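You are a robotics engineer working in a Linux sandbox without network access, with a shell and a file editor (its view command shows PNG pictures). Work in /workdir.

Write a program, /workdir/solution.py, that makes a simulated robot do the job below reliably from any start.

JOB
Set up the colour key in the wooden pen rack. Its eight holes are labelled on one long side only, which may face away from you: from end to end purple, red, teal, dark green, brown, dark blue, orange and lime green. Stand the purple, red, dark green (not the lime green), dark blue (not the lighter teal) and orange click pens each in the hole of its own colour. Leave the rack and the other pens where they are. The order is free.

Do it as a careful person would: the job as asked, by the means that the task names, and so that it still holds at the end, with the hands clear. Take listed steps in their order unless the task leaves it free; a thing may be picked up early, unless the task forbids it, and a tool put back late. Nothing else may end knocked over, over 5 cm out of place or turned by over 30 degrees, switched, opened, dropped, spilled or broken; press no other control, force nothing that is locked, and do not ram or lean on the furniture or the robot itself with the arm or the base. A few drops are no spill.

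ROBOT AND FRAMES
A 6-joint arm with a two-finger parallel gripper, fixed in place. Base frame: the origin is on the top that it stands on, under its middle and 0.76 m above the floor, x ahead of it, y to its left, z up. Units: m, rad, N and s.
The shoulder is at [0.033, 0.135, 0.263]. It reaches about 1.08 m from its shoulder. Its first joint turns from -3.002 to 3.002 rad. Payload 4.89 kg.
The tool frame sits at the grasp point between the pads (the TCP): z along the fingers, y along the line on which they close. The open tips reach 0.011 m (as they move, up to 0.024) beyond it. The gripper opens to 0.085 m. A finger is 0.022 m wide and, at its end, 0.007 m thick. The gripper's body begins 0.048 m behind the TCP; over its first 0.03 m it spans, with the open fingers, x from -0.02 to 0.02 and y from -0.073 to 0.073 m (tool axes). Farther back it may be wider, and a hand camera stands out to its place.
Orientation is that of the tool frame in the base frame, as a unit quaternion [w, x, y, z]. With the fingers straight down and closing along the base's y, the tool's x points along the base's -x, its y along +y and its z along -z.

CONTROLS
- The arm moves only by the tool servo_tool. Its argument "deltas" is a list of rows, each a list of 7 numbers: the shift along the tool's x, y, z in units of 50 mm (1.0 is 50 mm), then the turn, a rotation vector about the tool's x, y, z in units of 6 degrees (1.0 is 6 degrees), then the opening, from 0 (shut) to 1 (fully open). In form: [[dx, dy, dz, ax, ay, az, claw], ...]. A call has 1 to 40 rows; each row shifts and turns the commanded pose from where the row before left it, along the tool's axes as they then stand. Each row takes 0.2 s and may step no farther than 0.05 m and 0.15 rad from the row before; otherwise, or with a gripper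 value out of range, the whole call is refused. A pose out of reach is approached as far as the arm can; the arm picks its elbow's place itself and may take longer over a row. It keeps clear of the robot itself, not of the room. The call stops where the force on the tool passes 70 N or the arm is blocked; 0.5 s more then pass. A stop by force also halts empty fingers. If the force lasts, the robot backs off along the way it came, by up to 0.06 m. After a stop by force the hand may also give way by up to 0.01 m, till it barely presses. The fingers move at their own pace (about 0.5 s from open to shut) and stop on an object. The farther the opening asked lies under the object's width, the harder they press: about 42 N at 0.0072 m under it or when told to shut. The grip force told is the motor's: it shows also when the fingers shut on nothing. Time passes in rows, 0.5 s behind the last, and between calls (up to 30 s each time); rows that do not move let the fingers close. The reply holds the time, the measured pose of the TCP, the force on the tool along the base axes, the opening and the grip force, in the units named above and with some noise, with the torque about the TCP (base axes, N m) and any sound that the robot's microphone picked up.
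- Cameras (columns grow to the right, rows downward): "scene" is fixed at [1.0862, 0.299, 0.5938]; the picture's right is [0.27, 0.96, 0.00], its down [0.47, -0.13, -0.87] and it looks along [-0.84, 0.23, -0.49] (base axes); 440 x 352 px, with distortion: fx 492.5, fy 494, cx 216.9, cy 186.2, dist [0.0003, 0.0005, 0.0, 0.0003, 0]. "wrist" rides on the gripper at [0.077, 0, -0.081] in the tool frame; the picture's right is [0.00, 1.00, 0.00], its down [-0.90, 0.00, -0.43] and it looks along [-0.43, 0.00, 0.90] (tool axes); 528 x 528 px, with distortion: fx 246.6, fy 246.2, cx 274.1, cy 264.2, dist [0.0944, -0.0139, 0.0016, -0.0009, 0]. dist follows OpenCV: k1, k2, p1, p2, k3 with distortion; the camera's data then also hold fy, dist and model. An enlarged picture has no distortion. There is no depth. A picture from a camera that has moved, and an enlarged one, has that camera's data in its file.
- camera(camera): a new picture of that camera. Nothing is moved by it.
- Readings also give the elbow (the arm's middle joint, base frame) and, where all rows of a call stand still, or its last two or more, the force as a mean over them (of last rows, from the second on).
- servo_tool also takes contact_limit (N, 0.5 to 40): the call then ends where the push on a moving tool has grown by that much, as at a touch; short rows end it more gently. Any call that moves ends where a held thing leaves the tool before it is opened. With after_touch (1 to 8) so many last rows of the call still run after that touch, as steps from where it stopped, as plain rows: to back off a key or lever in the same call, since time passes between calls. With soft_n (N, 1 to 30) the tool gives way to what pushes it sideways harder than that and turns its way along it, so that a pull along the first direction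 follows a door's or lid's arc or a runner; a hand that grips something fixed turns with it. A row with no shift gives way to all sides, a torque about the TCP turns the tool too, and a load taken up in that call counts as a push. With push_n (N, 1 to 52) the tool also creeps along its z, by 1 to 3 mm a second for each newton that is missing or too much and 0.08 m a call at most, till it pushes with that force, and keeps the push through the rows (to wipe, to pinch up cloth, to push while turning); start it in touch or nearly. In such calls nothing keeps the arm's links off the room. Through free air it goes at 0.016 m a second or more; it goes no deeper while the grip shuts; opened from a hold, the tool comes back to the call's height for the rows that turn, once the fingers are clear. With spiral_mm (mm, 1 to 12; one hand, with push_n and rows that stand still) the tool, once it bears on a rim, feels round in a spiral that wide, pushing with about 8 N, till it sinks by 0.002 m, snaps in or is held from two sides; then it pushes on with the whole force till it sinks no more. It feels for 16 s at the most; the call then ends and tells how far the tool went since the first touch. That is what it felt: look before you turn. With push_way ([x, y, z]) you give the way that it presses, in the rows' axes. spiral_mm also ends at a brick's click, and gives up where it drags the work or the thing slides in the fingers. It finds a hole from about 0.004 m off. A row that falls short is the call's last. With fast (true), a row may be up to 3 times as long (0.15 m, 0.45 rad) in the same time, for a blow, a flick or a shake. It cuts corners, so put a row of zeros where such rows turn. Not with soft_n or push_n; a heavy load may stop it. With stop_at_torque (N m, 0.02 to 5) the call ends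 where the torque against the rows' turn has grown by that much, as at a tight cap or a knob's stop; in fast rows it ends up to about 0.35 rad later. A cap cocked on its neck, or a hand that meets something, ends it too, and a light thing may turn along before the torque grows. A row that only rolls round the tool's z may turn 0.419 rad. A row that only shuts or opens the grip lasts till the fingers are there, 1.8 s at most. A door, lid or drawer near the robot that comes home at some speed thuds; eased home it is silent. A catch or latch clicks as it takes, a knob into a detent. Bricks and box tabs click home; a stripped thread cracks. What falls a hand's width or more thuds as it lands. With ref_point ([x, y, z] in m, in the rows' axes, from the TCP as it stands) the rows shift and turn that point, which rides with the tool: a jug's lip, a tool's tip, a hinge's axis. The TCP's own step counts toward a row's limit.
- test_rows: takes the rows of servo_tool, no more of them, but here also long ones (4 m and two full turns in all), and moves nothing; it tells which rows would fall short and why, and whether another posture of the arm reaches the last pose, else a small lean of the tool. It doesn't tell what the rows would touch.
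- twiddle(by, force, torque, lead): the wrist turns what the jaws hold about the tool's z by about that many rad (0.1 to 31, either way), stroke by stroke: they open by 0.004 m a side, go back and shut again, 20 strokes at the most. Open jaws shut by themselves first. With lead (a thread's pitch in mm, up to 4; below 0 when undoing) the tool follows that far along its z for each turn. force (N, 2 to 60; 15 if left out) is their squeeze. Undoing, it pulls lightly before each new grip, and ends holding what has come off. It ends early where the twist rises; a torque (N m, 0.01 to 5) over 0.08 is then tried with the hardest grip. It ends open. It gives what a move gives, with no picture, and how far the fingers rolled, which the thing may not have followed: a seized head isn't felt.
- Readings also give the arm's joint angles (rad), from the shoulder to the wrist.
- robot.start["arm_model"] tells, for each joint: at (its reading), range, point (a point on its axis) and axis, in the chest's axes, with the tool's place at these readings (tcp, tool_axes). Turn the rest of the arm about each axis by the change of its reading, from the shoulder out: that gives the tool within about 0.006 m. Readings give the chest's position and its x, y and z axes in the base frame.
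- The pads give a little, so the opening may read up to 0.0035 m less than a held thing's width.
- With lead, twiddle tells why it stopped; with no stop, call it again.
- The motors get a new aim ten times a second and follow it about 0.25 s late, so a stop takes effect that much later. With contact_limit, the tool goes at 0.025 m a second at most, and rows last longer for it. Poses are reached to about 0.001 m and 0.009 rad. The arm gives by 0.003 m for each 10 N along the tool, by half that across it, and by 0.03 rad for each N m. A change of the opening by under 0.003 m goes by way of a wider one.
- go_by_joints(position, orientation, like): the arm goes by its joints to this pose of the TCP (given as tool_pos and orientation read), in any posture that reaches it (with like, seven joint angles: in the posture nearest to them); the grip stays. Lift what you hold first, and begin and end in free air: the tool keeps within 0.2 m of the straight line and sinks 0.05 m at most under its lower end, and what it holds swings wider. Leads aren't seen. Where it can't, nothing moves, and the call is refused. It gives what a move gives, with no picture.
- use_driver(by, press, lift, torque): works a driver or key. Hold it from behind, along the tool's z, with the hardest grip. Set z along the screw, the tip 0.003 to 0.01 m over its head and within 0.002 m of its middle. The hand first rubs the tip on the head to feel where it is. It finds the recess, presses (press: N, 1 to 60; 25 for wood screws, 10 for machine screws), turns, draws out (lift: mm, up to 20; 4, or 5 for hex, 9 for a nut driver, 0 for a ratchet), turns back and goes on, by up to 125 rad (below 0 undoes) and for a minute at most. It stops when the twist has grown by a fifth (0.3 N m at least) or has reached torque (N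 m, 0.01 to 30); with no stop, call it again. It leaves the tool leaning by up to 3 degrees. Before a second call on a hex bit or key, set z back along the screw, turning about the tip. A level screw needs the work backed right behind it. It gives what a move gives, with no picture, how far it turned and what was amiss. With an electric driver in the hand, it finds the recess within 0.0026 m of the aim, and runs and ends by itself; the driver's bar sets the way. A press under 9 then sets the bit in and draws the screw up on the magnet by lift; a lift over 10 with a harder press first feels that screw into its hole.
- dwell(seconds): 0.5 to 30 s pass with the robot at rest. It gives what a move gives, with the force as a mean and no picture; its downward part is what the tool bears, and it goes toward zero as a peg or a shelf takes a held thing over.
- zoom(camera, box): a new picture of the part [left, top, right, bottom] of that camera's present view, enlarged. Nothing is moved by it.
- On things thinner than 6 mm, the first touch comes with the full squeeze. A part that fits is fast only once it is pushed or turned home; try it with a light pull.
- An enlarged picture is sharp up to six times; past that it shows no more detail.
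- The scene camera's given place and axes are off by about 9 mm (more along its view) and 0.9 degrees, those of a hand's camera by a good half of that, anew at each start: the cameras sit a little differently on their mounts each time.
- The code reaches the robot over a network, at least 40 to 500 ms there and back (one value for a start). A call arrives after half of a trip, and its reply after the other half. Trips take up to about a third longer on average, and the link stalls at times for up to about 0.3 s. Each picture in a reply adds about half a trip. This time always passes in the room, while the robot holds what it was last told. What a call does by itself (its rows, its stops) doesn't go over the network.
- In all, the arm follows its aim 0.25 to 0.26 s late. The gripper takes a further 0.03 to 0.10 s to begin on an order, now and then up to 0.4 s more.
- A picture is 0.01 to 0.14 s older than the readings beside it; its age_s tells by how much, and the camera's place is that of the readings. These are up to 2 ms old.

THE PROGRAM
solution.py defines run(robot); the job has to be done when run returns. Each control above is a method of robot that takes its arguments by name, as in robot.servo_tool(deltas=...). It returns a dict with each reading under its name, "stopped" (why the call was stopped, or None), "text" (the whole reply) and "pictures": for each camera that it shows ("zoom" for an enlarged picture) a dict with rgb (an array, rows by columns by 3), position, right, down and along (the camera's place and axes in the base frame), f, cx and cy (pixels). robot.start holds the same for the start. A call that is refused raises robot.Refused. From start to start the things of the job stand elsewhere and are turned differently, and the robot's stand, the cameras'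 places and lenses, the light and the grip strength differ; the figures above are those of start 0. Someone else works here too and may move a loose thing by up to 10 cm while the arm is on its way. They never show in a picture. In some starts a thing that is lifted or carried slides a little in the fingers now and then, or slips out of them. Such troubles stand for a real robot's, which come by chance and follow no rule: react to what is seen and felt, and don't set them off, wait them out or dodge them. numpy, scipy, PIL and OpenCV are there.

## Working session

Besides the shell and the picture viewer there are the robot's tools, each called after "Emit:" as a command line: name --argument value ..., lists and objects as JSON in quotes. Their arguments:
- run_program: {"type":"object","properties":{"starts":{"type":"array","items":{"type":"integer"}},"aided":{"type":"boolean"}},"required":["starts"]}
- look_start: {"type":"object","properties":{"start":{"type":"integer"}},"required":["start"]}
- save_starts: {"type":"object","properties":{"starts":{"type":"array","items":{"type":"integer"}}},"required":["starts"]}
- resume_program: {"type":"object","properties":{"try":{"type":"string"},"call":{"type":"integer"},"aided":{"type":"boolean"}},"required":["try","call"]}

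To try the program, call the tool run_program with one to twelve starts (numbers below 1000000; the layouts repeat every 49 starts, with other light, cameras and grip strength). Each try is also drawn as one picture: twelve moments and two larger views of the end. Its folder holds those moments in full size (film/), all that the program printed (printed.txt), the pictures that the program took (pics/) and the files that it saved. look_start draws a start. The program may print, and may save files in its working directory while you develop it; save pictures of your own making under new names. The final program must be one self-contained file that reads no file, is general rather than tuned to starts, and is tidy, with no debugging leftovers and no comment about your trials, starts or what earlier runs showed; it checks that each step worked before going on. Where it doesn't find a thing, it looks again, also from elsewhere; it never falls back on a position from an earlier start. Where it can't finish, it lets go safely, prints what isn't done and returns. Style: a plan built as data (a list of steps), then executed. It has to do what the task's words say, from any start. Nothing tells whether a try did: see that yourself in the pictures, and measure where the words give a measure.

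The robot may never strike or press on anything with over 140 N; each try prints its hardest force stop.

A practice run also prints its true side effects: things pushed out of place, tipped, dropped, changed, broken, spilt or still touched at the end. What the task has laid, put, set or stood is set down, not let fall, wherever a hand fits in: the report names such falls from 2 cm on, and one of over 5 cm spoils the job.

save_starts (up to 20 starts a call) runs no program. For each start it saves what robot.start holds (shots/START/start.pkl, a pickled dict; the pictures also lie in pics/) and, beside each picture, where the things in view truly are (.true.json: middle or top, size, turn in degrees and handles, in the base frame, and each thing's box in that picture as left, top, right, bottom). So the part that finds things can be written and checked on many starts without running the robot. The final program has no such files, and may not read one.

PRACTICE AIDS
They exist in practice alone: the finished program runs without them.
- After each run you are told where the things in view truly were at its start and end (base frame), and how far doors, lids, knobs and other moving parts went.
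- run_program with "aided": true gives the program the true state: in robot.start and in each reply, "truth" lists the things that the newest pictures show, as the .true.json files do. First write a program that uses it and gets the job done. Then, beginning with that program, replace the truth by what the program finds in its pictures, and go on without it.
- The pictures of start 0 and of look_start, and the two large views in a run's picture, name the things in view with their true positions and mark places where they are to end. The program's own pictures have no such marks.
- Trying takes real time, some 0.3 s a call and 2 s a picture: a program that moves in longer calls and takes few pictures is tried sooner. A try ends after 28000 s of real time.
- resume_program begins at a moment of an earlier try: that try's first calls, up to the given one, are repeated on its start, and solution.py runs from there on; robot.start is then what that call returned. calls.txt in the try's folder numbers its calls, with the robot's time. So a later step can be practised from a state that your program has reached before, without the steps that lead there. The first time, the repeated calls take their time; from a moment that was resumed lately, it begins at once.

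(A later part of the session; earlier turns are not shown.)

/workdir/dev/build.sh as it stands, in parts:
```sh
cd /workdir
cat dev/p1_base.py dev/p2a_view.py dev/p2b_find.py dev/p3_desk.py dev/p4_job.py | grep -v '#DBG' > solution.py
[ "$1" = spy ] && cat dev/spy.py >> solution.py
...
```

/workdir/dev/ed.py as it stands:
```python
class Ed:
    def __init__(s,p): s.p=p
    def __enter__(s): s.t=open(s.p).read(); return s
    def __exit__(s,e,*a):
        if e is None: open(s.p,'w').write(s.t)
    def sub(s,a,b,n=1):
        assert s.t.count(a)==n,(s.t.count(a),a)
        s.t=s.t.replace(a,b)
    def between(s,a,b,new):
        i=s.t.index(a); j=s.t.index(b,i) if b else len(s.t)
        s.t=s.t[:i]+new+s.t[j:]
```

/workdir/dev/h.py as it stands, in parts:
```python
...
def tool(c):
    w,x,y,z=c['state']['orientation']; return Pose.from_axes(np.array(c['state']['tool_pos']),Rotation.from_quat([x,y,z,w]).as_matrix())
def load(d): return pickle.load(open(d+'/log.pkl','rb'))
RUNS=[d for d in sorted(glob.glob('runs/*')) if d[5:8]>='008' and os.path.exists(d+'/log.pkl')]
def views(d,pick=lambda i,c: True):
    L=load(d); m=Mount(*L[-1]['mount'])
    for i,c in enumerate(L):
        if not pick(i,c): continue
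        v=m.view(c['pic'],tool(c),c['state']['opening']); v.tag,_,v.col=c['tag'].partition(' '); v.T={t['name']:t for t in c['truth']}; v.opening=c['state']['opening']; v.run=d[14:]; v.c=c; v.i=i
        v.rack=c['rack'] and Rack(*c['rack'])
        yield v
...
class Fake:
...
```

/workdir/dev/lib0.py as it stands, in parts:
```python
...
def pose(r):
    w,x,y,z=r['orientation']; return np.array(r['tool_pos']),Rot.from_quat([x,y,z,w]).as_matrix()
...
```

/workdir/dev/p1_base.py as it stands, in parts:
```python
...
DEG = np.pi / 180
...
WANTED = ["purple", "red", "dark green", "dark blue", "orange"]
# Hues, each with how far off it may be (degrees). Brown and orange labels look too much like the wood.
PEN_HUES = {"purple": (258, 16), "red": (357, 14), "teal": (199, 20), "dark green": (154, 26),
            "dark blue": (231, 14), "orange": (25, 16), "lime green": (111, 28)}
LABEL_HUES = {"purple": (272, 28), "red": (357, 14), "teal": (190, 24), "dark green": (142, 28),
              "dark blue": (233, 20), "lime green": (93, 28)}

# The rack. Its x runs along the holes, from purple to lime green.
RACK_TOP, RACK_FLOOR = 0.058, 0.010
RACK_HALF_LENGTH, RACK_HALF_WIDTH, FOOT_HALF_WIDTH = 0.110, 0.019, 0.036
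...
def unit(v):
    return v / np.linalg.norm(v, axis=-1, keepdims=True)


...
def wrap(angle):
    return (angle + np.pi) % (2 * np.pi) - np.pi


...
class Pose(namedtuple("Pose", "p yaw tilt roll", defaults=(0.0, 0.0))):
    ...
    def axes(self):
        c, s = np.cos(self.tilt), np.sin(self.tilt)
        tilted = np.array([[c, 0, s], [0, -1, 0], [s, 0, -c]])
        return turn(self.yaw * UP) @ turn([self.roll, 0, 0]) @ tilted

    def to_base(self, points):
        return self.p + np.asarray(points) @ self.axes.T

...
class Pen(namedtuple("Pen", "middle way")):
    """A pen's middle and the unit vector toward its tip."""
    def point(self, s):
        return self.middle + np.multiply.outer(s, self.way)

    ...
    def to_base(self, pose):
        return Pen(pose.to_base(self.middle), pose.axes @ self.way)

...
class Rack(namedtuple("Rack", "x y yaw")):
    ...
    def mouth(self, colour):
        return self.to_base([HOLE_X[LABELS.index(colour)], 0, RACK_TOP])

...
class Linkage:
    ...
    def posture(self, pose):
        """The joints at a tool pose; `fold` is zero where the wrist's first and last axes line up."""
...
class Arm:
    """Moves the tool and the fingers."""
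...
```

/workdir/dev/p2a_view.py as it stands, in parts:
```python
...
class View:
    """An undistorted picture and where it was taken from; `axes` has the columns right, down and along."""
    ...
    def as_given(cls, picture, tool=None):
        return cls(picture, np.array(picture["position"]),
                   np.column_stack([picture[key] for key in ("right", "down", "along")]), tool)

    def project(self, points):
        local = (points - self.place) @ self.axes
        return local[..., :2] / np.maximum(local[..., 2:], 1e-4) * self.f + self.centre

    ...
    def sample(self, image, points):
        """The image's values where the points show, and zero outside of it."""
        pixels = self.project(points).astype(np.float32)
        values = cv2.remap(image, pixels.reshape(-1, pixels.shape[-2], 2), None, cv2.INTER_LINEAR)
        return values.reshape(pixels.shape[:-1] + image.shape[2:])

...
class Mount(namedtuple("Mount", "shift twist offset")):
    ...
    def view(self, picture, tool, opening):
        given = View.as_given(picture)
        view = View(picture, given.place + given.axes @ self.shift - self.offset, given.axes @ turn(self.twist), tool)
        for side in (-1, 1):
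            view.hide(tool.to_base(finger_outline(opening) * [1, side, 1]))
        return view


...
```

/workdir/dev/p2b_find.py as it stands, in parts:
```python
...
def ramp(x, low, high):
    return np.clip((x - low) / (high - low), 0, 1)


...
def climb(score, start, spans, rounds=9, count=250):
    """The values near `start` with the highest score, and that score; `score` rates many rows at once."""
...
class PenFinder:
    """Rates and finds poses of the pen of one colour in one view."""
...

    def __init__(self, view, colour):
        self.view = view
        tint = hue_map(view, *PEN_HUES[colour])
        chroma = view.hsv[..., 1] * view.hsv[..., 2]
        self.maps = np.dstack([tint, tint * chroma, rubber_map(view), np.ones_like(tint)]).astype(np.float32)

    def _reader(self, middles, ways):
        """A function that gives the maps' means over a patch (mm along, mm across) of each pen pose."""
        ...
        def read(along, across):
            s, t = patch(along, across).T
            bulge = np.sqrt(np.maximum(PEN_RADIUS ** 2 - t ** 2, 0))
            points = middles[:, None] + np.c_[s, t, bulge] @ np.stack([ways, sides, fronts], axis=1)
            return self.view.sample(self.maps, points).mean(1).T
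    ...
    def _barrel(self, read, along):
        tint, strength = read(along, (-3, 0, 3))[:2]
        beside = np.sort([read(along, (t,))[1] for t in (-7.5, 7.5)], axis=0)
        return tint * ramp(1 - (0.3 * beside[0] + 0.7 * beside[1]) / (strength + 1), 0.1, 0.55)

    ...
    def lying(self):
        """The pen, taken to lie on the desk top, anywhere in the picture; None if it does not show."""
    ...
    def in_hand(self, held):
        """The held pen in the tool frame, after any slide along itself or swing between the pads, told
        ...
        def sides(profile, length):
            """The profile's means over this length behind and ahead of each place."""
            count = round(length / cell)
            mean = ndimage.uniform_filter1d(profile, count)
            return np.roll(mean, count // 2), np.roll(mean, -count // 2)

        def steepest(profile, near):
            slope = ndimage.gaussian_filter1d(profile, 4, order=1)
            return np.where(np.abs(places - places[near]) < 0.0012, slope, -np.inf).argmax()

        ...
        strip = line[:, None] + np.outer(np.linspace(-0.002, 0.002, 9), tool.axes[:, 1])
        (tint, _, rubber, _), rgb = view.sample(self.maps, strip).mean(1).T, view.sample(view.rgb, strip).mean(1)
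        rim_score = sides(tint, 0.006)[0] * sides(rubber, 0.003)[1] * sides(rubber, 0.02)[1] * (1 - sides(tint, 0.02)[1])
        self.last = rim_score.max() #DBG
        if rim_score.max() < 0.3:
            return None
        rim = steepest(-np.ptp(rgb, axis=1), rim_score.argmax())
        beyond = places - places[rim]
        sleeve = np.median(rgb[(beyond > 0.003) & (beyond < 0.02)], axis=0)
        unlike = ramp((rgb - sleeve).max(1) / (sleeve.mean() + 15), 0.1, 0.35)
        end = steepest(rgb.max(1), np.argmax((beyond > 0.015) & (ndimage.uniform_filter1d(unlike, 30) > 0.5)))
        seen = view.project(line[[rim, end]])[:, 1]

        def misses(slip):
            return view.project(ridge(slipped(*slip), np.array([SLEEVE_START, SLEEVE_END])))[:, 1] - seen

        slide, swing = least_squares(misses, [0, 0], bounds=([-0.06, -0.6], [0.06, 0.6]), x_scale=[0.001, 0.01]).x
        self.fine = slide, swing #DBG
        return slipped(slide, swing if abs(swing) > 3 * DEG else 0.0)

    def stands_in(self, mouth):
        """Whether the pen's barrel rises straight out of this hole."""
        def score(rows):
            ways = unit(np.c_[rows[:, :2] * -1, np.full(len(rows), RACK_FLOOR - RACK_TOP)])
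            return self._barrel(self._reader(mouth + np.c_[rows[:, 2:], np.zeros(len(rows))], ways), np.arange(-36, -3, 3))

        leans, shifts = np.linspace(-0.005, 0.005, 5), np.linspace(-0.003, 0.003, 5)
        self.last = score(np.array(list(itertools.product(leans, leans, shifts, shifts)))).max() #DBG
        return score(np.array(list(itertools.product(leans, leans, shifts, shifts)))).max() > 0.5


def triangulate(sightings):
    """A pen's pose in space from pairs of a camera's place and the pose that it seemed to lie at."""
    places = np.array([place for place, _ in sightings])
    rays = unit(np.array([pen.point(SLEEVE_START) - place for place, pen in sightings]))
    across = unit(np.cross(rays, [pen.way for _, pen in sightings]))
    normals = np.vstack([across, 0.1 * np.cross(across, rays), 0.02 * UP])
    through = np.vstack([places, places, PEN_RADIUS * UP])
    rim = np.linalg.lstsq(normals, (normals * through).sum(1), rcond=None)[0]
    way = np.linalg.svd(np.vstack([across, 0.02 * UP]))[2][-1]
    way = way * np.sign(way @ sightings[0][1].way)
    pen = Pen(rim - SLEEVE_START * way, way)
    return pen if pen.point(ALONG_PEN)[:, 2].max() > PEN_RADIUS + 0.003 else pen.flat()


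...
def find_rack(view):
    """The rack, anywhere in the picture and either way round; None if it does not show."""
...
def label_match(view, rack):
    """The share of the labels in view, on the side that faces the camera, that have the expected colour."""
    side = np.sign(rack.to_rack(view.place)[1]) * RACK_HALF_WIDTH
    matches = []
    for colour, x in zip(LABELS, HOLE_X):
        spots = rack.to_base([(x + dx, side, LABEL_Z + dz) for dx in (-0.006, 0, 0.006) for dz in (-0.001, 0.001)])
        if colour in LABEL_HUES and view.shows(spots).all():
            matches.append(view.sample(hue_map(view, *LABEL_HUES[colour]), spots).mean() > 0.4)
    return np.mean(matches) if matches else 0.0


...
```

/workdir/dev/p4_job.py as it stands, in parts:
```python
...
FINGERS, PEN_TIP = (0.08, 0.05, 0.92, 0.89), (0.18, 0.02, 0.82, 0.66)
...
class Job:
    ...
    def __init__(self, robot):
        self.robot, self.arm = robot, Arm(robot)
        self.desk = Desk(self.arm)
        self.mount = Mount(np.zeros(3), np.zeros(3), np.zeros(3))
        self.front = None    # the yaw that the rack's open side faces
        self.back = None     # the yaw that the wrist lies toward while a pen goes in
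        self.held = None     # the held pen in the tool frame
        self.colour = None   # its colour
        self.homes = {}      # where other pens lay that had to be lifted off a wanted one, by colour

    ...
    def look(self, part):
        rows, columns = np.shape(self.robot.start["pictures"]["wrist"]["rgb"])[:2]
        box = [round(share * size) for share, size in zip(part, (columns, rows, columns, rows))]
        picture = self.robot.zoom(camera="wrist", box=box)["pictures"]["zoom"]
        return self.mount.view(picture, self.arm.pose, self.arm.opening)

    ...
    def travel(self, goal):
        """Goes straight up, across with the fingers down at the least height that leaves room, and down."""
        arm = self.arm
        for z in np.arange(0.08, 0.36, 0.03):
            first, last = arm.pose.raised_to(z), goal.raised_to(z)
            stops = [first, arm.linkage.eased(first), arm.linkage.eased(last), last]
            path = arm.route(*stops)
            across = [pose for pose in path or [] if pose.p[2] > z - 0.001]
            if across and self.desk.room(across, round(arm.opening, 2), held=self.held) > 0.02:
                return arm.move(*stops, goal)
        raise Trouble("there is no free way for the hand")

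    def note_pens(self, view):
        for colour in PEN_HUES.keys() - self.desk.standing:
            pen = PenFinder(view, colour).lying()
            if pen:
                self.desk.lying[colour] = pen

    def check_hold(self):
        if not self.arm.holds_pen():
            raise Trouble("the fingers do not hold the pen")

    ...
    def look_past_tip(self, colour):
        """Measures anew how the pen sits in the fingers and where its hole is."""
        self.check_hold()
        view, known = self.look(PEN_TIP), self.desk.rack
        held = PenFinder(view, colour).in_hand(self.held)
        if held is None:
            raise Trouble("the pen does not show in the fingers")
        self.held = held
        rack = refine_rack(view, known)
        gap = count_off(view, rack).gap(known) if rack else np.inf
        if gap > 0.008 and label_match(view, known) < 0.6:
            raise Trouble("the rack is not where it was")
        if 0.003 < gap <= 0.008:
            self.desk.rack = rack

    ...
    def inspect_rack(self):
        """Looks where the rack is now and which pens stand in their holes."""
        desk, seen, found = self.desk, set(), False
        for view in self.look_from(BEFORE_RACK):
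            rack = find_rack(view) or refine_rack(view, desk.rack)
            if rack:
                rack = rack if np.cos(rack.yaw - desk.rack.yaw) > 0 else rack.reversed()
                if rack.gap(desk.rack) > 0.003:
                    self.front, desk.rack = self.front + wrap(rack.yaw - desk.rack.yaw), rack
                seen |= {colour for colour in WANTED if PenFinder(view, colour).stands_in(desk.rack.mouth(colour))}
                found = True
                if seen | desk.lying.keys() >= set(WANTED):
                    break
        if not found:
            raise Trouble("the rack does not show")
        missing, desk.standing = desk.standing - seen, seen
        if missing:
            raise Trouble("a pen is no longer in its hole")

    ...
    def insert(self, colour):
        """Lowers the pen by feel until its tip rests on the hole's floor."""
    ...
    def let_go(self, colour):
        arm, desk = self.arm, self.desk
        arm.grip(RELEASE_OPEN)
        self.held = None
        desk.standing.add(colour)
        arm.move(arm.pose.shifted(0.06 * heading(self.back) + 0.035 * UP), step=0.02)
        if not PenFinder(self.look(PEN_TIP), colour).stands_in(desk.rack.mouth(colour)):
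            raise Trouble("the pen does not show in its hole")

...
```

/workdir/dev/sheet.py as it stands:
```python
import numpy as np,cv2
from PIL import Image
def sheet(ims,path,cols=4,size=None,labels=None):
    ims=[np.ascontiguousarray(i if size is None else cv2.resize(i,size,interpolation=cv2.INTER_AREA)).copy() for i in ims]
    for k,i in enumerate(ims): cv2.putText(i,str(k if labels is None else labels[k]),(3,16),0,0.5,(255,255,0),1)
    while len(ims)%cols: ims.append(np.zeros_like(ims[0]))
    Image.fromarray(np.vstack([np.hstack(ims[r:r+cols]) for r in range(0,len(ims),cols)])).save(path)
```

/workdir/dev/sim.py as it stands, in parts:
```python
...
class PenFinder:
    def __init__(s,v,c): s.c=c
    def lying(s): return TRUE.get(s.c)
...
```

View /workdir/dev/a.png

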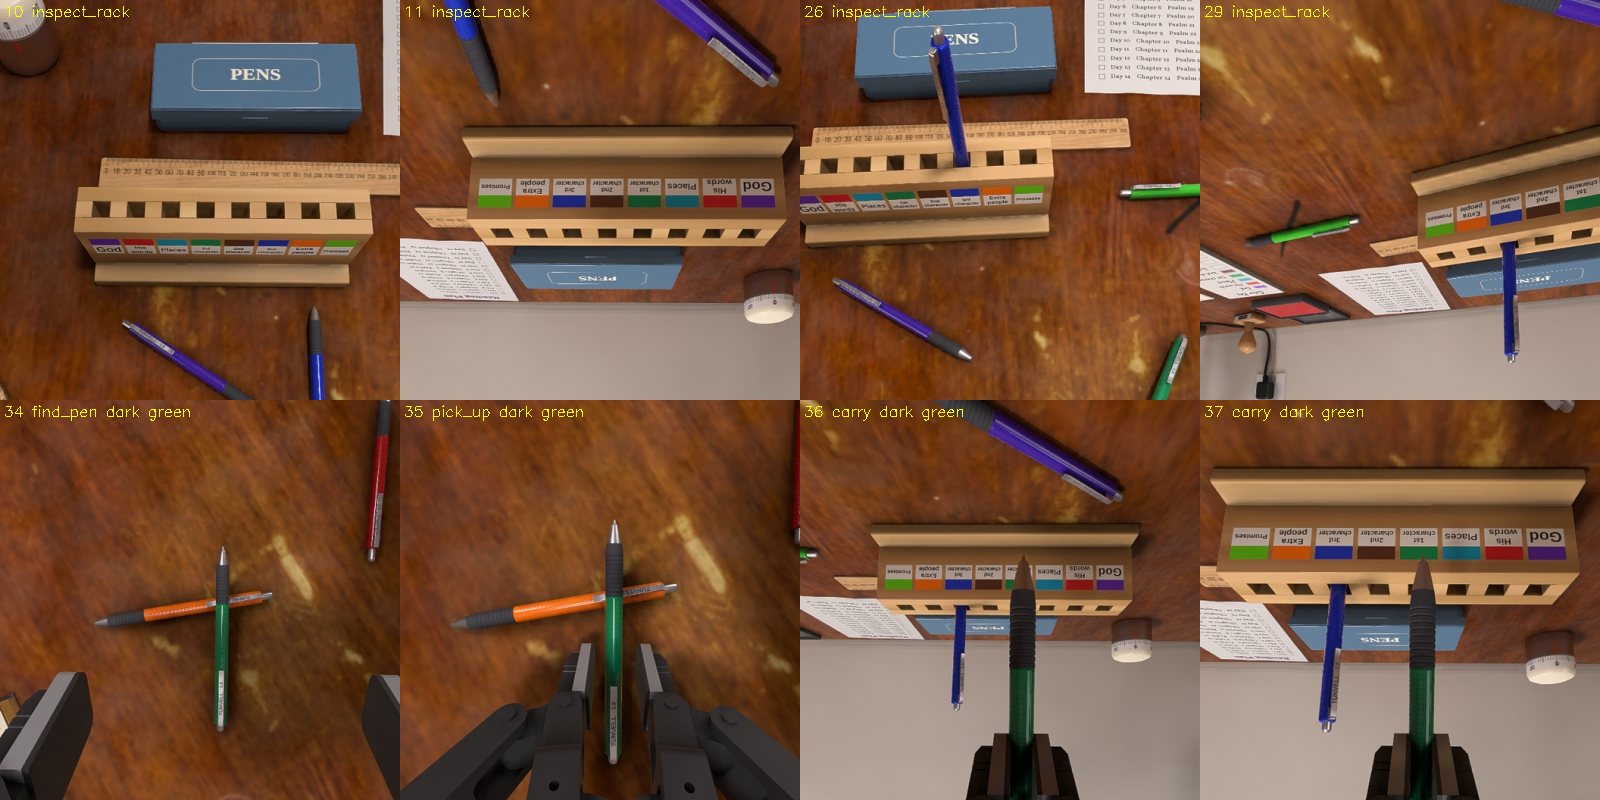

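```bash
cd /workdir; cat > /tmp/a.py <<'E'
exec(open('dev/h.py').read())
import matplotlib; matplotlib.use('Agg')
E
python3 /tmp/a.py 2>&1 | tail -1; cat > /tmp/a.py <<'E'
exec(open('dev/h.py').read())
print([(d[5:],sum(c['tag'].startswith('inspect') for c in load(d))) for d in RUNS if d[5:8] in('011','012')])
rows=[]
picks=[('runs/015_start16',[36,37,38]),('runs/011_start5',[11,12]),('runs/011_start14',[24]),('runs/012_start49',[39,41]),('runs/012_start13',[10,12]),('runs/011_start10',[10,12]),('runs/012_start55',[18,20])]
for d,idx in picks:
  for v in views(d,lambda i,c:i in idx):
    held=Pen(*load(d)[idx[0]]['held']); s=np.arange(0.012,0.082,0.0001)
    line=v.tool.to_base(held.point(s)+0.004*np.cross([0,1,0],held.way))
    strip=line[:,None]+np.outer(np.arange(-0.0075,0.0075,0.00015),v.tool.axes[:,1])
    im=np.clip(v.sample(v.rgb,strip)*1.8,0,255).astype(np.uint8).copy()
    F=PenFinder(v,v.col); F.in_hand(held); print(v.run,v.i,F.fine[0]*1000,F.fine[1]/DEG)
    rows.append(im[::-1])
cv2.imwrite('dev/a.png',np.hstack(rows)[...,::-1])
E
python3 /tmp/a.py
```

```text
ModuleNotFoundError: No module named 'matplotlib'
[('011_start0', 2), ('011_start10', 1), ('011_start14', 2), ('011_start20', 2), ('011_start29', 2), ('011_start4', 2), ('011_start5', 2), ('011_start8', 2), ('012_start12', 2), ('012_start13', 2), ('012_start14', 2), ('012_start15', 2), ('012_start49', 2), ('012_start51', 2), ('012_start55', 2), ('012_start56', 2)]
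16 36 0.7769109307084888 -7.581621278228518
16 37 1.1100949065289205 14.245941105597186
16 38 0.7764377134693055 14.596630066362005
5 11 -0.1946781434176457 -3.4314097192033275
5 12 0.07516043516382168 -1.5907077216597703
14 24 0.36193561928356227 1.2551540076540726
49 39 1.6776719279958419 -1.8064156520483787
49 41 1.6765324549665668 -1.8080569262416368
13 10 0.31391127829351934 -0.2427440051663985
13 12 0.015385350048227785 -0.24454346559100362
10 10 0.9741224533128009 0.532067492894997
10 12 1.0828561620314012 0.272360282178017
55 18 0.6887425763492973 -0.55968658533894
55 20 0.39410560611400247 -0.2799190750647226
```

View /workdir/dev/a.png

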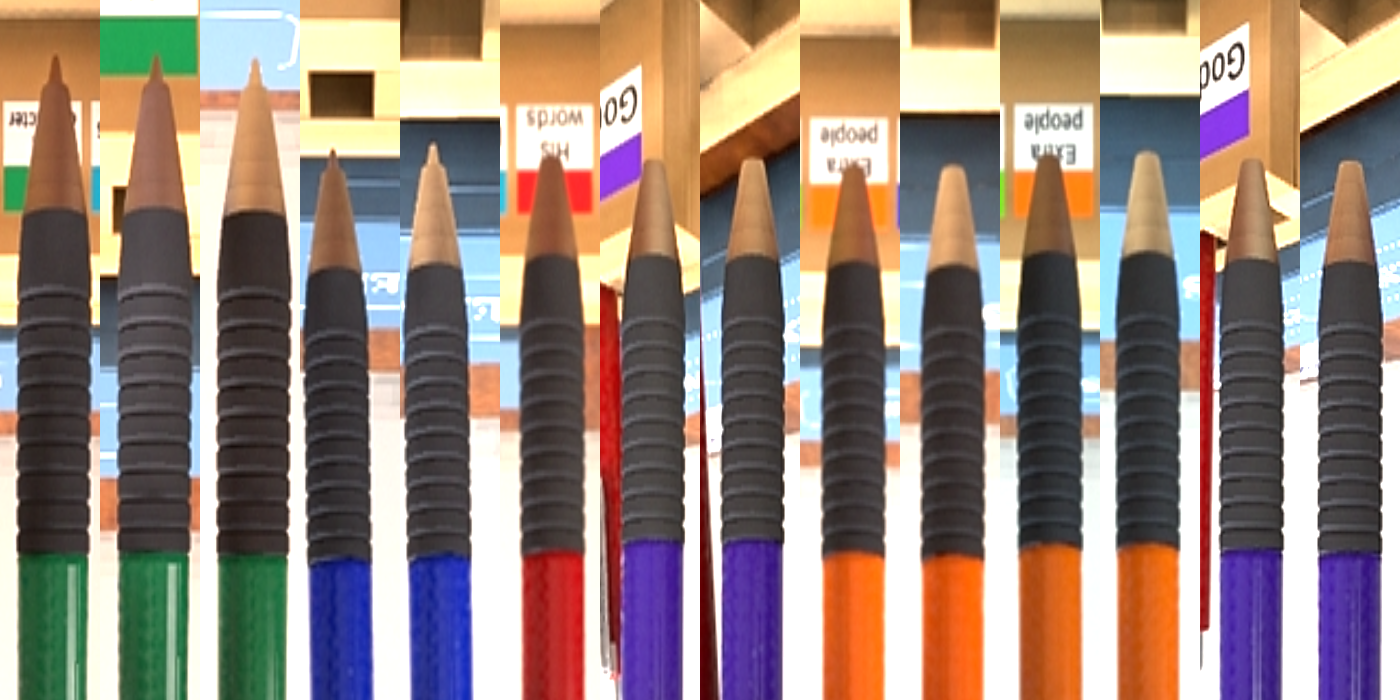

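```bash
cd /workdir; python3 - <<'E'
import sys; sys.path.insert(0,'dev')
from ed import Ed
with Ed('dev/p2b_find.py') as e:
    e.between("        sleeve = np.median(rgb[(beyond > 0.003)","        seen = view.project(line",'''        sleeve = np.median(rgb[(beyond > 0.008) & (beyond < 0.022)], axis=0)
        behind, ahead = sides(ramp((rgb - sleeve).max(1) / (sleeve.mean() + 15), 0.05, 0.6), 0.006)
        end = steepest(rgb.max(1), np.argmax((np.abs(beyond - 0.03) < 0.012) * (ahead - 1.5 * behind)))
''')
    e.between("    def stands_in(self, mouth):","def triangulate",'''    def stands_in(self, mouth):
        """Whether the pen's barrel rises straight out of this hole, to its full height."""
        def score(rows):
            ways = unit(np.c_[rows[:, :2], np.full(len(rows), RACK_FLOOR - RACK_TOP)])
            read = self._reader(mouth + np.c_[rows[:, 2:], np.zeros(len(rows))], ways)
            low, middle, top = (self._barrel(read, np.arange(-20, 0, 4) - s) for s in (0, 18, 38))
            return np.min([low, middle, 2.5 * top], axis=0)

        self.last = climb(score, np.zeros(4), [0.005, 0.005, 0.003, 0.003], rounds=4, count=500)[1] #DBG
        return climb(score, np.zeros(4), [0.005, 0.005, 0.003, 0.003], rounds=4, count=500)[1] > 0.45


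''')
with Ed('dev/p4_job.py') as e:
    e.sub('''        self.homes = {} ''','''        self.offered = set()  # the colours that have been brought over their holes
        self.homes = {} ''')
    e.sub("seen |= {colour for colour in WANTED if","seen |= {colour for colour in self.offered if")
    e.sub("if seen | desk.lying.keys() >= set(WANTED):","if seen | desk.lying.keys() >= self.offered:")
    e.sub('''        arm = self.arm
        for away in (0, 0, 0.005''','''        arm = self.arm
        self.offered.add(colour)
        for away in (0, 0, 0.005''')
E
cat > dev/t13.py <<'E'
exec(open('dev/h.py').read())
from multiprocessing import Pool
def one(d):
    st=set(); go=[]; ins={}; neg=[(0,)]; sw=[]; h0={}
    for v in views(d,lambda i,c:c['tag'].startswith(('let_go','inspect','carry','insert','pick_up'))):
        if v.tag=='pick_up': h0.pop(v.col,0); continue
        if v.tag in('carry','insert'):
            F=PenFinder(v,v.col); F.in_hand(h0.setdefault(v.col,Pen(*v.c['held']))); sw.append(F.fine[1]/DEG); continue
        if v.tag=='let_go': st.add(v.col)
        for col in WANTED:
            F=PenFinder(v,col); F.stands_in(Rack(0.162,0.51,np.pi/2).mouth(col))
            if col not in st: neg.append((round(float(F.last),2),v.i,col))
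            elif v.tag=='let_go' and col==v.col: go.append(F.last)
            elif v.tag!='let_go': ins.setdefault(v.i,[]).append(F.last)
    if go: print(d[5:],'go',np.sort(go)[:2],'insp',np.array([min(x) for x in ins.values()])[-4:],'neg',max(neg),'sw',np.array(sw)[np.abs(sw)>2.5].round())
cv2.setNumThreads(1)
with Pool(2) as P: P.map(one,[d for d in RUNS if d[5:8]>='011'],1)
E
python3 dev/t13.py
```

```text
011_start10 go [1. 1.] insp [0.61] neg (0.0, 33, 'purple') sw []
011_start14 go [0.81 0.87] insp [0.22 0.55] neg (0.0, 33, 'orange') sw []
011_start29 go [0.97 1.  ] insp [0.39 0.73] neg (0.0, 33, 'purple') sw []
011_start5 go [0.96 1.  ] insp [0.26 0.78] neg (0.0, 34, 'purple') sw []
012_start12 go [0.89 0.95] insp [0.24 0.36] neg (0.0, 31, 'purple') sw []
012_start14 go [0.75 0.93] insp [0.27 0.49] neg (0.0, 38, 'purple') sw []
012_start49 go [0.98 0.99] insp [0.46 0.56] neg (0.0, 36, 'purple') sw []
012_start55 go [0.99 0.99] insp [0.25 0.72] neg (0.0, 33, 'dark green') sw []
015_start16 go [0.7  0.93] insp [0.03 0.25 0.05 0.55] neg (0.22, 62, 'orange') sw [15. 14. 15. -5. -5. -5.]
015_start19 go [0.91 1.  ] insp [0.56 0.8  0.22 0.45] neg (0.01, 36, 'red') sw [3.]
011_start0 go [0.82 0.95] insp [0.34 0.53] neg (0.0, 31, 'dark blue') sw []
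011_start20 go [0.9  0.96] insp [0.38 0.27] neg (0.0, 33, 'purple') sw []
011_start4 go [0.89 0.96] insp [0.13 0.53] neg (0.0, 31, 'purple') sw []
011_start8 go [0.69 0.97] insp [0.21 0.24] neg (0.0, 31, 'purple') sw []
012_start13 go [0.92 0.92] insp [0.08 0.64] neg (0.0, 31, 'purple') sw []
012_start15 go [0.98 0.99] insp [0.22 0.72] neg (0.0, 31, 'purple') sw []
012_start51 go [0.99 1.  ] insp [0.44 0.86] neg (0.0, 31, 'purple') sw []
012_start56 go [0.93 0.97] insp [0.07 0.58] neg (0.0, 31, 'purple') sw []
015_start17 go [0.94 0.99] insp [0.32 0.3  0.17 0.69] neg (0.0, 51, 'purple') sw [-9. -9. -9.]
015_start18 go [0.96 0.98] insp [0.63 0.91 0.41 0.84] neg (0.0, 47, 'dark green') sw []
015_start21 go [0.99 1.  ] insp [0.86 0.81 0.9  0.5 ] neg (0.01, 29, 'red') sw [-5. -5. -5.]
```

```bash
cd /workdir; cat > /tmp/a.py <<'E'
exec(open('dev/h.py').read())
ims=[]
for d in ('runs/011_start8','runs/011_start20','runs/012_start13'):
    for v in views(d,lambda i,c:c['tag'].startswith('inspect')):
        o=[]; m=np.zeros(v.grey.shape)
        for col in WANTED:
            F=PenFinder(v,col); F.stands_in(Rack(0.162,0.51,np.pi/2).mouth(col)); o.append(F.last)
            if col!='orange': m=np.maximum(m,F.maps[...,0])
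        print(d,v.i,np.array(o))
        if '13' not in d: ims+=[v.picture['rgb'],(np.dstack([m]*3)*255).astype(np.uint8)]
sheet(ims,'dev/a.png',4,(420,420))
E
python3 /tmp/a.py
```

```text
runs/011_start8 38 [0.31 0.78 0.21 0.38 0.88]
runs/011_start8 39 [0.24 0.97 0.6  0.84 1.  ]
runs/011_start20 40 [0.51 0.66 0.42 0.38 1.  ]
runs/011_start20 41 [0.27 0.94 0.74 0.7  1.  ]
runs/012_start13 38 [0.71 0.65 0.08 0.49 1.  ]
runs/012_start13 39 [0.64 0.94 0.64 0.78 1.  ]
```

View /workdir/dev/a.png

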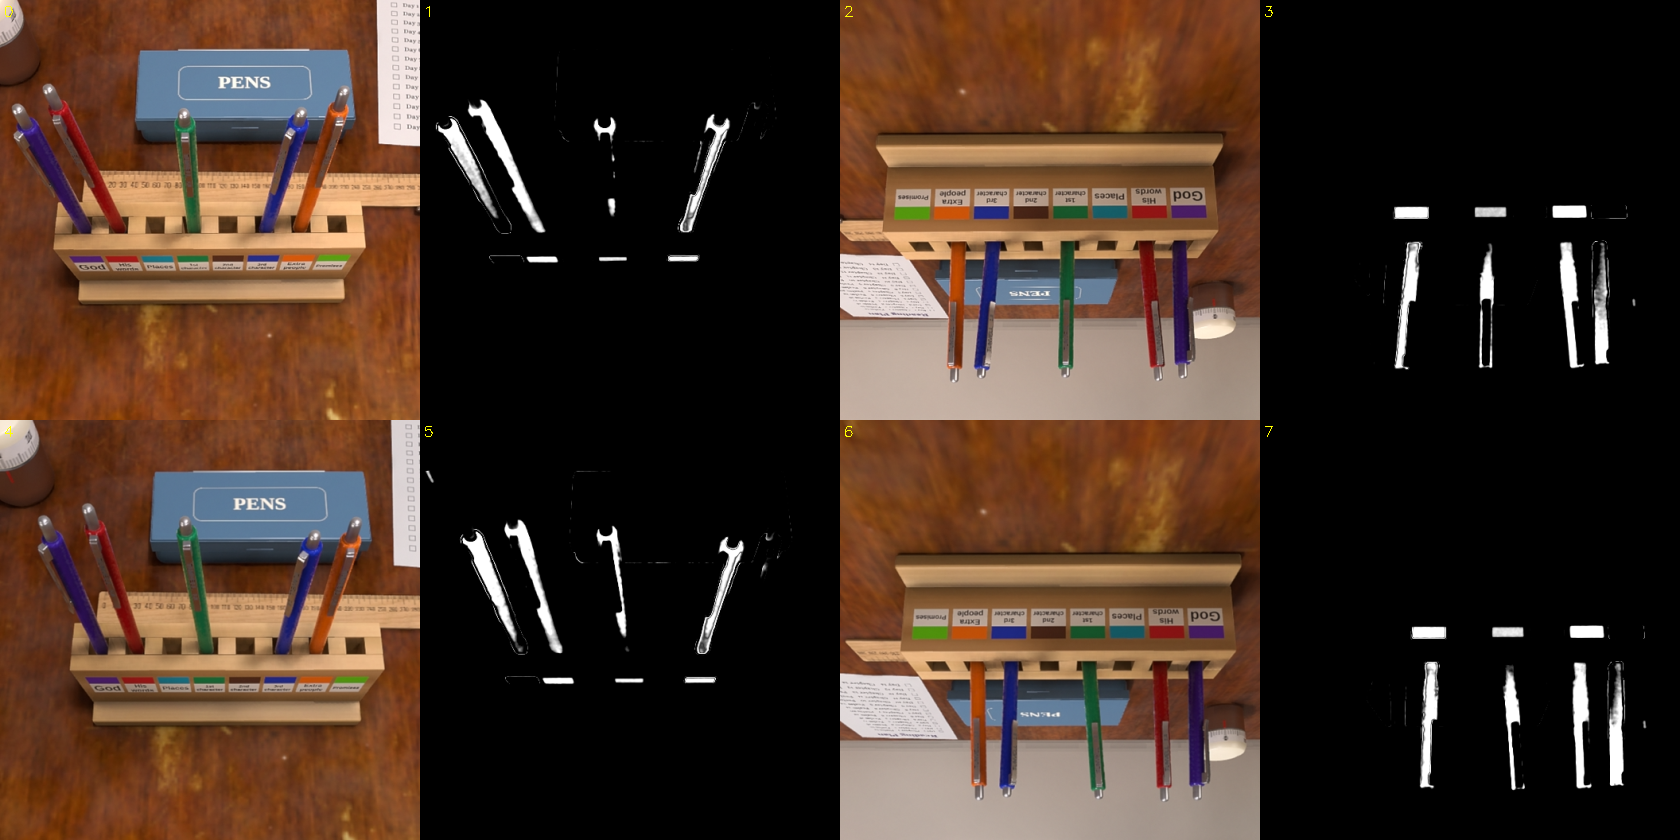

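```bash
cd /workdir; python3 - <<'E'
import sys; sys.path.insert(0,'dev')
from ed import Ed
with Ed('dev/p1_base.py') as e:
    e.between("# Hues, each with","\n# The rack. Its x",'''# Hues, each with how far off it may be (degrees). Labels and upright pens are tinged by the wood.
LYING_HUES = {"purple": (259, 17), "red": (357, 14), "teal": (199, 20), "dark green": (153, 26),
              "dark blue": (231, 14), "orange": (25, 16), "lime green": (111, 28)}
UPRIGHT_HUES = {"purple": (268, 30), "red": (357, 14), "teal": (190, 24), "dark green": (142, 32),
                "dark blue": (234, 20), "orange": (24, 16), "lime green": (93, 28)}
''')
with Ed('dev/p2b_find.py') as e:
    e.sub("def __init__(self, view, colour):","def __init__(self, view, colour, hues=LYING_HUES):")
    e.sub("*PEN_HUES[colour]","*hues[colour]")
    e.sub('if colour in LABEL_HUES and','if colour not in ("brown", "orange") and')
    e.sub("*LABEL_HUES[colour]","*UPRIGHT_HUES[colour]")
    e.sub("np.min([low, middle, 2.5 * top], axis=0)","np.min([low, 1.3 * middle, 2 * top], axis=0)")
    e.sub("count=500)[1] > 0.45","count=500)[1] > 0.4")
with Ed('dev/p4_job.py') as e:
    e.sub("PEN_HUES.keys()","LYING_HUES.keys()")
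    e.sub("PenFinder(view, colour).in_hand","PenFinder(view, colour, UPRIGHT_HUES).in_hand")
    e.sub("if PenFinder(view, colour).stands_in(desk.rack.mouth(colour))}","if self.stands(view, colour)}")
    e.sub("if not PenFinder(self.look(PEN_TIP), colour).stands_in(desk.rack.mouth(colour)):","if not self.stands(self.look(PEN_TIP), colour):")
    e.sub('''    def check_hold(self):''','''    def stands(self, view, colour):
        return PenFinder(view, colour, UPRIGHT_HUES).stands_in(self.desk.rack.mouth(colour))

    def check_hold(self):''')
E
sed -i 's/PenFinder(v,v.col)/PenFinder(v,v.col,UPRIGHT_HUES)/; s/PenFinder(v,col)/PenFinder(v,col,UPRIGHT_HUES)/' dev/t13.py; sed -i 's/def __init__(s,v,c): s.c=c/def __init__(s,v,c,h=0): s.c=c/' dev/sim.py; python3 dev/t13.py | cut -c1-120
```

```text
011_start10 go [1. 1.] insp [0.78] neg (0.0, 33, 'purple') sw []
011_start14 go [0.97 1.  ] insp [0.44 0.9 ] neg (0.0, 33, 'orange') sw []
011_start29 go [1. 1.] insp [0.67 0.93] neg (0.0, 33, 'purple') sw []
011_start5 go [1. 1.] insp [0.63 0.92] neg (0.0, 34, 'purple') sw []
012_start12 go [1. 1.] insp [0.52 0.88] neg (0.0, 31, 'purple') sw []
012_start14 go [0.99 1.  ] insp [0.52 0.92] neg (0.0, 38, 'purple') sw []
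012_start49 go [1. 1.] insp [0.74 0.98] neg (0.0, 36, 'purple') sw []
012_start55 go [0.99 1.  ] insp [0.48 0.92] neg (0.0, 33, 'dark green') sw []
015_start16 go [1. 1.] insp [0.17 0.93 0.9  0.93] neg (0.21, 62, 'orange') sw [15. 14. 15. -5. -5. -5.]
015_start19 go [1. 1.] insp [0.96 0.97 0.53 0.9 ] neg (0.01, 36, 'red') sw [3.]
011_start0 go [1. 1.] insp [0.65 0.94] neg (0.0, 31, 'dark blue') sw []
011_start20 go [1. 1.] insp [0.65 0.94] neg (0.0, 33, 'purple') sw []
011_start4 go [1. 1.] insp [0.48 0.9 ] neg (0.0, 31, 'purple') sw []
011_start8 go [1. 1.] insp [0.44 0.9 ] neg (0.0, 31, 'purple') sw []
012_start13 go [0.99 1.  ] insp [0.44 0.93] neg (0.0, 31, 'purple') sw []
012_start15 go [0.99 1.  ] insp [0.68 0.97] neg (0.0, 31, 'purple') sw []
012_start51 go [1. 1.] insp [0.72 0.97] neg (0.0, 31, 'purple') sw []
012_start56 go [1. 1.] insp [0.34 0.96] neg (0.0, 31, 'purple') sw []
015_start17 go [1. 1.] insp [0.7  0.8  0.82 0.97] neg (0.0, 51, 'purple') sw [-9. -9. -9.]
015_start18 go [1. 1.] insp [0.92 0.95 0.74 0.96] neg (0.0, 47, 'dark green') sw []
015_start21 go [1. 1.] insp [0.96 0.98 0.95 0.83] neg (0.01, 29, 'red') sw [-5. -5. -5.]
```

Emit:
save_starts --starts '[98,99,100,101,102,103,104,105,106,107,108,109,110,111,112,113,114,115,116,117]'

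```text
shots/98: start.pkl, pics/000_scene.true.json, pics/000_wrist.true.json
shots/99: start.pkl, pics/000_scene.true.json, pics/000_wrist.true.json
shots/100: start.pkl, pics/000_scene.true.json, pics/000_wrist.true.json
shots/101: start.pkl, pics/000_scene.true.json, pics/000_wrist.true.json
shots/102: start.pkl, pics/000_scene.true.json, pics/000_wrist.true.json
shots/103: start.pkl, pics/000_scene.true.json, pics/000_wrist.true.json
shots/104: start.pkl, pics/000_scene.true.json, pics/000_wrist.true.json
shots/105: start.pkl, pics/000_scene.true.json, pics/000_wrist.true.json
shots/106: start.pkl, pics/000_scene.true.json, pics/000_wrist.true.json
shots/107: start.pkl, pics/000_scene.true.json, pics/000_wrist.true.json
shots/108: start.pkl, pics/000_scene.true.json, pics/000_wrist.true.json
shots/109: start.pkl, pics/000_scene.true.json, pics/000_wrist.true.json
shots/110: start.pkl, pics/000_scene.true.json, pics/000_wrist.true.json
shots/111: start.pkl, pics/000_scene.true.json, pics/000_wrist.true.json
shots/112: start.pkl, pics/000_scene.true.json, pics/000_wrist.true.json
shots/113: start.pkl, pics/000_scene.true.json, pics/000_wrist.true.json
shots/114: start.pkl, pics/000_scene.true.json, pics/000_wrist.true.json
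shots/115: start.pkl, pics/000_scene.true.json, pics/000_wrist.true.json
shots/116: start.pkl, pics/000_scene.true.json, pics/000_wrist.true.json
shots/117: start.pkl, pics/000_scene.true.json, pics/000_wrist.true.json
```

Emit:
save_starts --starts '[49010,49011,49012,49013,49014,49015,49016,49017,49018,49019,49020,49021,49022,49023,49024,49025,49026,49027,49028,49029]'

```text
shots/49010: start.pkl, pics/000_scene.true.json, pics/000_wrist.true.json
shots/49011: start.pkl, pics/000_scene.true.json, pics/000_wrist.true.json
shots/49012: start.pkl, pics/000_scene.true.json, pics/000_wrist.true.json
shots/49013: start.pkl, pics/000_scene.true.json, pics/000_wrist.true.json
shots/49014: start.pkl, pics/000_scene.true.json, pics/000_wrist.true.json
shots/49015: start.pkl, pics/000_scene.true.json, pics/000_wrist.true.json
shots/49016: start.pkl, pics/000_scene.true.json, pics/000_wrist.true.json
shots/49017: start.pkl, pics/000_scene.true.json, pics/000_wrist.true.json
shots/49018: start.pkl, pics/000_scene.true.json, pics/000_wrist.true.json
shots/49019: start.pkl, pics/000_scene.true.json, pics/000_wrist.true.json
shots/49020: start.pkl, pics/000_scene.true.json, pics/000_wrist.true.json
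shots/49021: start.pkl, pics/000_scene.true.json, pics/000_wrist.true.json
shots/49022: start.pkl, pics/000_scene.true.json, pics/000_wrist.true.json
shots/49023: start.pkl, pics/000_scene.true.json, pics/000_wrist.true.json
shots/49024: start.pkl, pics/000_scene.true.json, pics/000_wrist.true.json
shots/49025: start.pkl, pics/000_scene.true.json, pics/000_wrist.true.json
shots/49026: start.pkl, pics/000_scene.true.json, pics/000_wrist.true.json
shots/49027: start.pkl, pics/000_scene.true.json, pics/000_wrist.true.json
shots/49028: start.pkl, pics/000_scene.true.json, pics/000_wrist.true.json
shots/49029: start.pkl, pics/000_scene.true.json, pics/000_wrist.true.json
```

```bash
cd /workdir; sed -i 's/count=500)\[1\] > 0.4$/count=500)[1] > 0.5/' dev/p2b_find.py; cat > dev/t14.py <<'E'
exec(open('dev/h.py').read())
from multiprocessing import Pool
def one(n):
    r=Fake(n); v=View.as_given(r.start['pictures']['scene']); k=find_rack(v); a=Arm(r)
    return n,v.place,k and np.array([k.x-0.162,k.y-0.51,wrap(2*(k.yaw-np.pi/2))/2]),a.pose.p,a.linkage.base
cv2.setNumThreads(1)
with Pool(2) as P: R=P.map(one,sorted(map(int,os.listdir('shots'))))
for k in(1,3,4): X=np.array([r[k] for r in R]); print(X.min(0),X.max(0))
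print(len(R))
for r in R:
    if r[2] is None or np.abs(r[2]*[1,1,.3]).max()>0.035: print(*r[:4])
E
python3 dev/t14.py
```

```text
[ 0.6  -0.1   0.55] [1.3 1.1 1.1]
[-0.1   0.21  0.22] [0.62 0.64 0.33]
[ 0.06 -0.    0.26] [0.06 0.   0.26]
70
12 [1.11 0.88 0.91] [0.04 0.01 0.03] [0.48 0.28 0.32]
22 [1.3  0.4  0.74] [ 0.04 -0.   -0.  ] [0.41 0.37 0.29]
23 [0.94 0.75 0.64] [-0.04  0.   -0.01] [0.38 0.42 0.28]
49021 [1.18 0.16 0.81] [-0.04  0.01  0.03] [0.36 0.32 0.27]
```

```bash
cd /workdir; cat > /tmp/a.py <<'E'
exec(open('dev/h.py').read())
J=[]
for n in sorted(map(int,os.listdir('shots'))):
    r=Fake(n); a=Arm(r); J.append(r.start['joint angles'])
    if a.pose.p[0]<0.25 or a.pose.p[2]<0.25 or abs(a.pose.tilt)>0.1 or abs(wrap(a.pose.yaw-np.pi))>0.3: print(n,a.pose.p,np.array(a.pose[1:])/DEG,r.start['joint angles'],np.array(a.linkage.posture(a.pose)[:5]))
print(np.min(J,0),np.max(J,0))
C=np.array([Arm(Fake(n)).camera for n in map(int,os.listdir('shots'))]); print(C.min(0)*1000,C.max(0)*1000)
print({np.shape(Fake(n).start['pictures']['wrist']['rgb']) for n in map(int,os.listdir('shots'))},np.percentile([Fake(n).start['pictures']['wrist']['f'] for n in map(int,os.listdir('shots'))],[0,100]))
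E
python3 /tmp/a.py
```

```text
2 [0.06 0.62 0.28] [180.   0.  -0.] [1.344, 0.328, 0.0, 1.613, 1.941, 1.571, 1.344] [1.34 0.33 1.61 1.34 1.  ]
3 [0.19 0.61 0.29] [180.   0.  -0.] [1.136, 0.333, 0.0, 1.583, 1.916, 1.571, 1.138] [1.14 0.33 1.58 1.14 1.  ]
5 [0.22 0.55 0.24] [180.   0.  -0.] [1.051, 0.271, 0.0, 1.822, 2.093, 1.571, 1.051] [1.05 0.27 1.82 1.05 1.  ]
9 [0.05 0.56 0.25] [180.    -0.     0.11] [1.353, 0.234, 0.0, 1.834, 2.066, 1.573, 1.354] [1.35 0.23 1.83 1.35 1.  ]
10 [0.37 0.25 0.23] [180.   0.  -0.] [0.33, -0.131, 0.0, 2.265, 2.135, 1.571, 0.33] [ 0.33 -0.13  2.27  0.33  1.  ]
11 [-0.07  0.62  0.32] [180.   0.  -0.] [1.571, 0.326, 0.0, 1.506, 1.833, 1.571, 1.571] [1.57 0.33 1.51 1.57 1.  ]
14 [0.   0.56 0.26] [180.   0.  -0.] [1.438, 0.236, 0.0, 1.787, 2.023, 1.571, 1.438] [1.44 0.24 1.79 1.44 1.  ]
15 [0.29 0.48 0.22] [180.   0.  -0.] [0.862, 0.201, 0.0, 1.95, 2.152, 1.571, 0.862] [0.86 0.2  1.95 0.86 1.  ]
17 [0.24 0.49 0.25] [180.   0.  -0.] [0.96, 0.134, 0.0, 1.946, 2.08, 1.571, 0.962] [0.96 0.13 1.95 0.96 1.  ]
18 [0.39 0.23 0.23] [180.   0.  -0.] [0.269, -0.122, 0.0, 2.255, 2.133, 1.571, 0.269] [ 0.27 -0.12  2.26  0.27  1.  ]
20 [0.4  0.38 0.24] [180.   0.  -0.] [0.569, 0.115, 0.0, 1.988, 2.103, 1.571, 0.569] [0.57 0.11 1.99 0.57 1.  ]
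21 [0.2  0.62 0.28] [180.   0.  -0.] [1.136, 0.361, 0.0, 1.574, 1.937, 1.571, 1.136] [1.14 0.36 1.57 1.14 1.  ]
24 [-0.07  0.55  0.27] [180.     0.    -0.11] [1.569, 0.215, 0.0, 1.778, 1.995, 1.571, 1.569] [1.57 0.21 1.78 1.57 1.  ]
26 [-0.09  0.46  0.24] [180.    -0.     0.11] [1.611, 0.082, 0.0, 2.03, 2.11, 1.571, 1.611] [1.61 0.08 2.03 1.61 1.  ]
27 [0.34 0.37 0.24] [180.   0.  -0.] [0.639, 0.021, 0.0, 2.094, 2.115, 1.571, 0.641] [0.64 0.02 2.09 0.64 1.  ]
98 [-0.04  0.39  0.24] [180.   0.  -0.] [1.471, -0.14, 0.0, 2.262, 2.122, 1.571, 1.471] [ 1.47 -0.14  2.26  1.47  1.  ]
103 [0.01 0.52 0.26] [180.   0.  -0.] [1.403, 0.148, 0.0, 1.916, 2.065, 1.571, 1.403] [1.4  0.15 1.92 1.4  1.  ]
104 [-0.09  0.54  0.24] [180.   0.  -0.] [1.602, 0.25, 0.0, 1.833, 2.082, 1.571, 1.602] [1.6  0.25 1.83 1.6  1.  ]
105 [0.26 0.48 0.22] [180.   0.  -0.] [0.92, 0.169, 0.0, 1.986, 2.155, 1.571, 0.92] [0.92 0.17 1.99 0.92 1.  ]
109 [0.09 0.48 0.23] [180.   0.  -0.] [1.215, 0.077, 0.0, 2.077, 2.154, 1.571, 1.216] [1.22 0.08 2.08 1.22 1.  ]
110 [-0.1   0.45  0.22] [180.   0.  -0.] [1.618, 0.086, 0.0, 2.086, 2.171, 1.571, 1.618] [1.62 0.09 2.09 1.62 1.  ]
111 [0.21 0.52 0.24] [180.   0.  -0.] [1.045, 0.199, 0.0, 1.89, 2.089, 1.571, 1.045] [1.05 0.2  1.89 1.05 1.  ]
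112 [0.34 0.32 0.24] [180.   0.  -0.] [0.525, -0.072, 0.0, 2.204, 2.133, 1.571, 0.525] [ 0.53 -0.07  2.21  0.53  1.  ]
113 [0.02 0.6  0.27] [180.   0.  -0.] [1.41, 0.3, 0.0, 1.677, 1.977, 1.571, 1.41] [1.41 0.3  1.68 1.41 1.  ]
49011 [-0.02  0.62  0.3 ] [180.   0.  -0.] [1.485, 0.344, 0.0, 1.552, 1.894, 1.571, 1.485] [1.49 0.34 1.55 1.49 1.  ]
49012 [-0.08  0.44  0.32] [180.   0.  -0.] [1.592, -0.075, 0.0, 1.967, 1.892, 1.571, 1.592] [ 1.59 -0.07  1.97  1.59  1.  ]
49013 [0.25 0.39 0.24] [180.   0.  -0.] [0.812, -0.037, 0.0, 2.168, 2.131, 1.571, 0.812] [ 0.81 -0.04  2.17  0.81  1.  ]
49017 [-0.06  0.56  0.31] [180.   0.  -0.] [1.539, 0.195, 0.0, 1.703, 1.899, 1.571, 1.541] [1.54 0.2  1.7  1.54 1.  ]
49018 [-0.03  0.56  0.23] [180.   0.  -0.] [1.497, 0.271, 0.0, 1.834, 2.103, 1.571, 1.497] [1.5  0.27 1.83 1.5  1.  ]
49019 [0.03 0.53 0.29] [180.   0.  -0.] [1.375, 0.127, 0.0, 1.836, 1.962, 1.571, 1.375] [1.38 0.13 1.84 1.38 1.  ]
49022 [0.06 0.64 0.32] [180.   0.  -0.] [1.363, 0.363, 0.0, 1.464, 1.826, 1.571, 1.363] [1.36 0.36 1.46 1.36 1.  ]
49028 [-0.08  0.59  0.28] [180.     0.    -0.11] [1.585, 0.305, 0.0, 1.66, 1.965, 1.571, 1.585] [1.59 0.3  1.66 1.59 1.  ]
[ 0.13 -0.14  0.    1.46  1.83  1.57  0.13] [1.62 0.36 0.   2.27 2.17 1.57 1.62]
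[ 75.2  -1.8 -81.7] [ 78.5   1.9 -76.1]
{(528, 528, 3)} [246.6 246.6]
```

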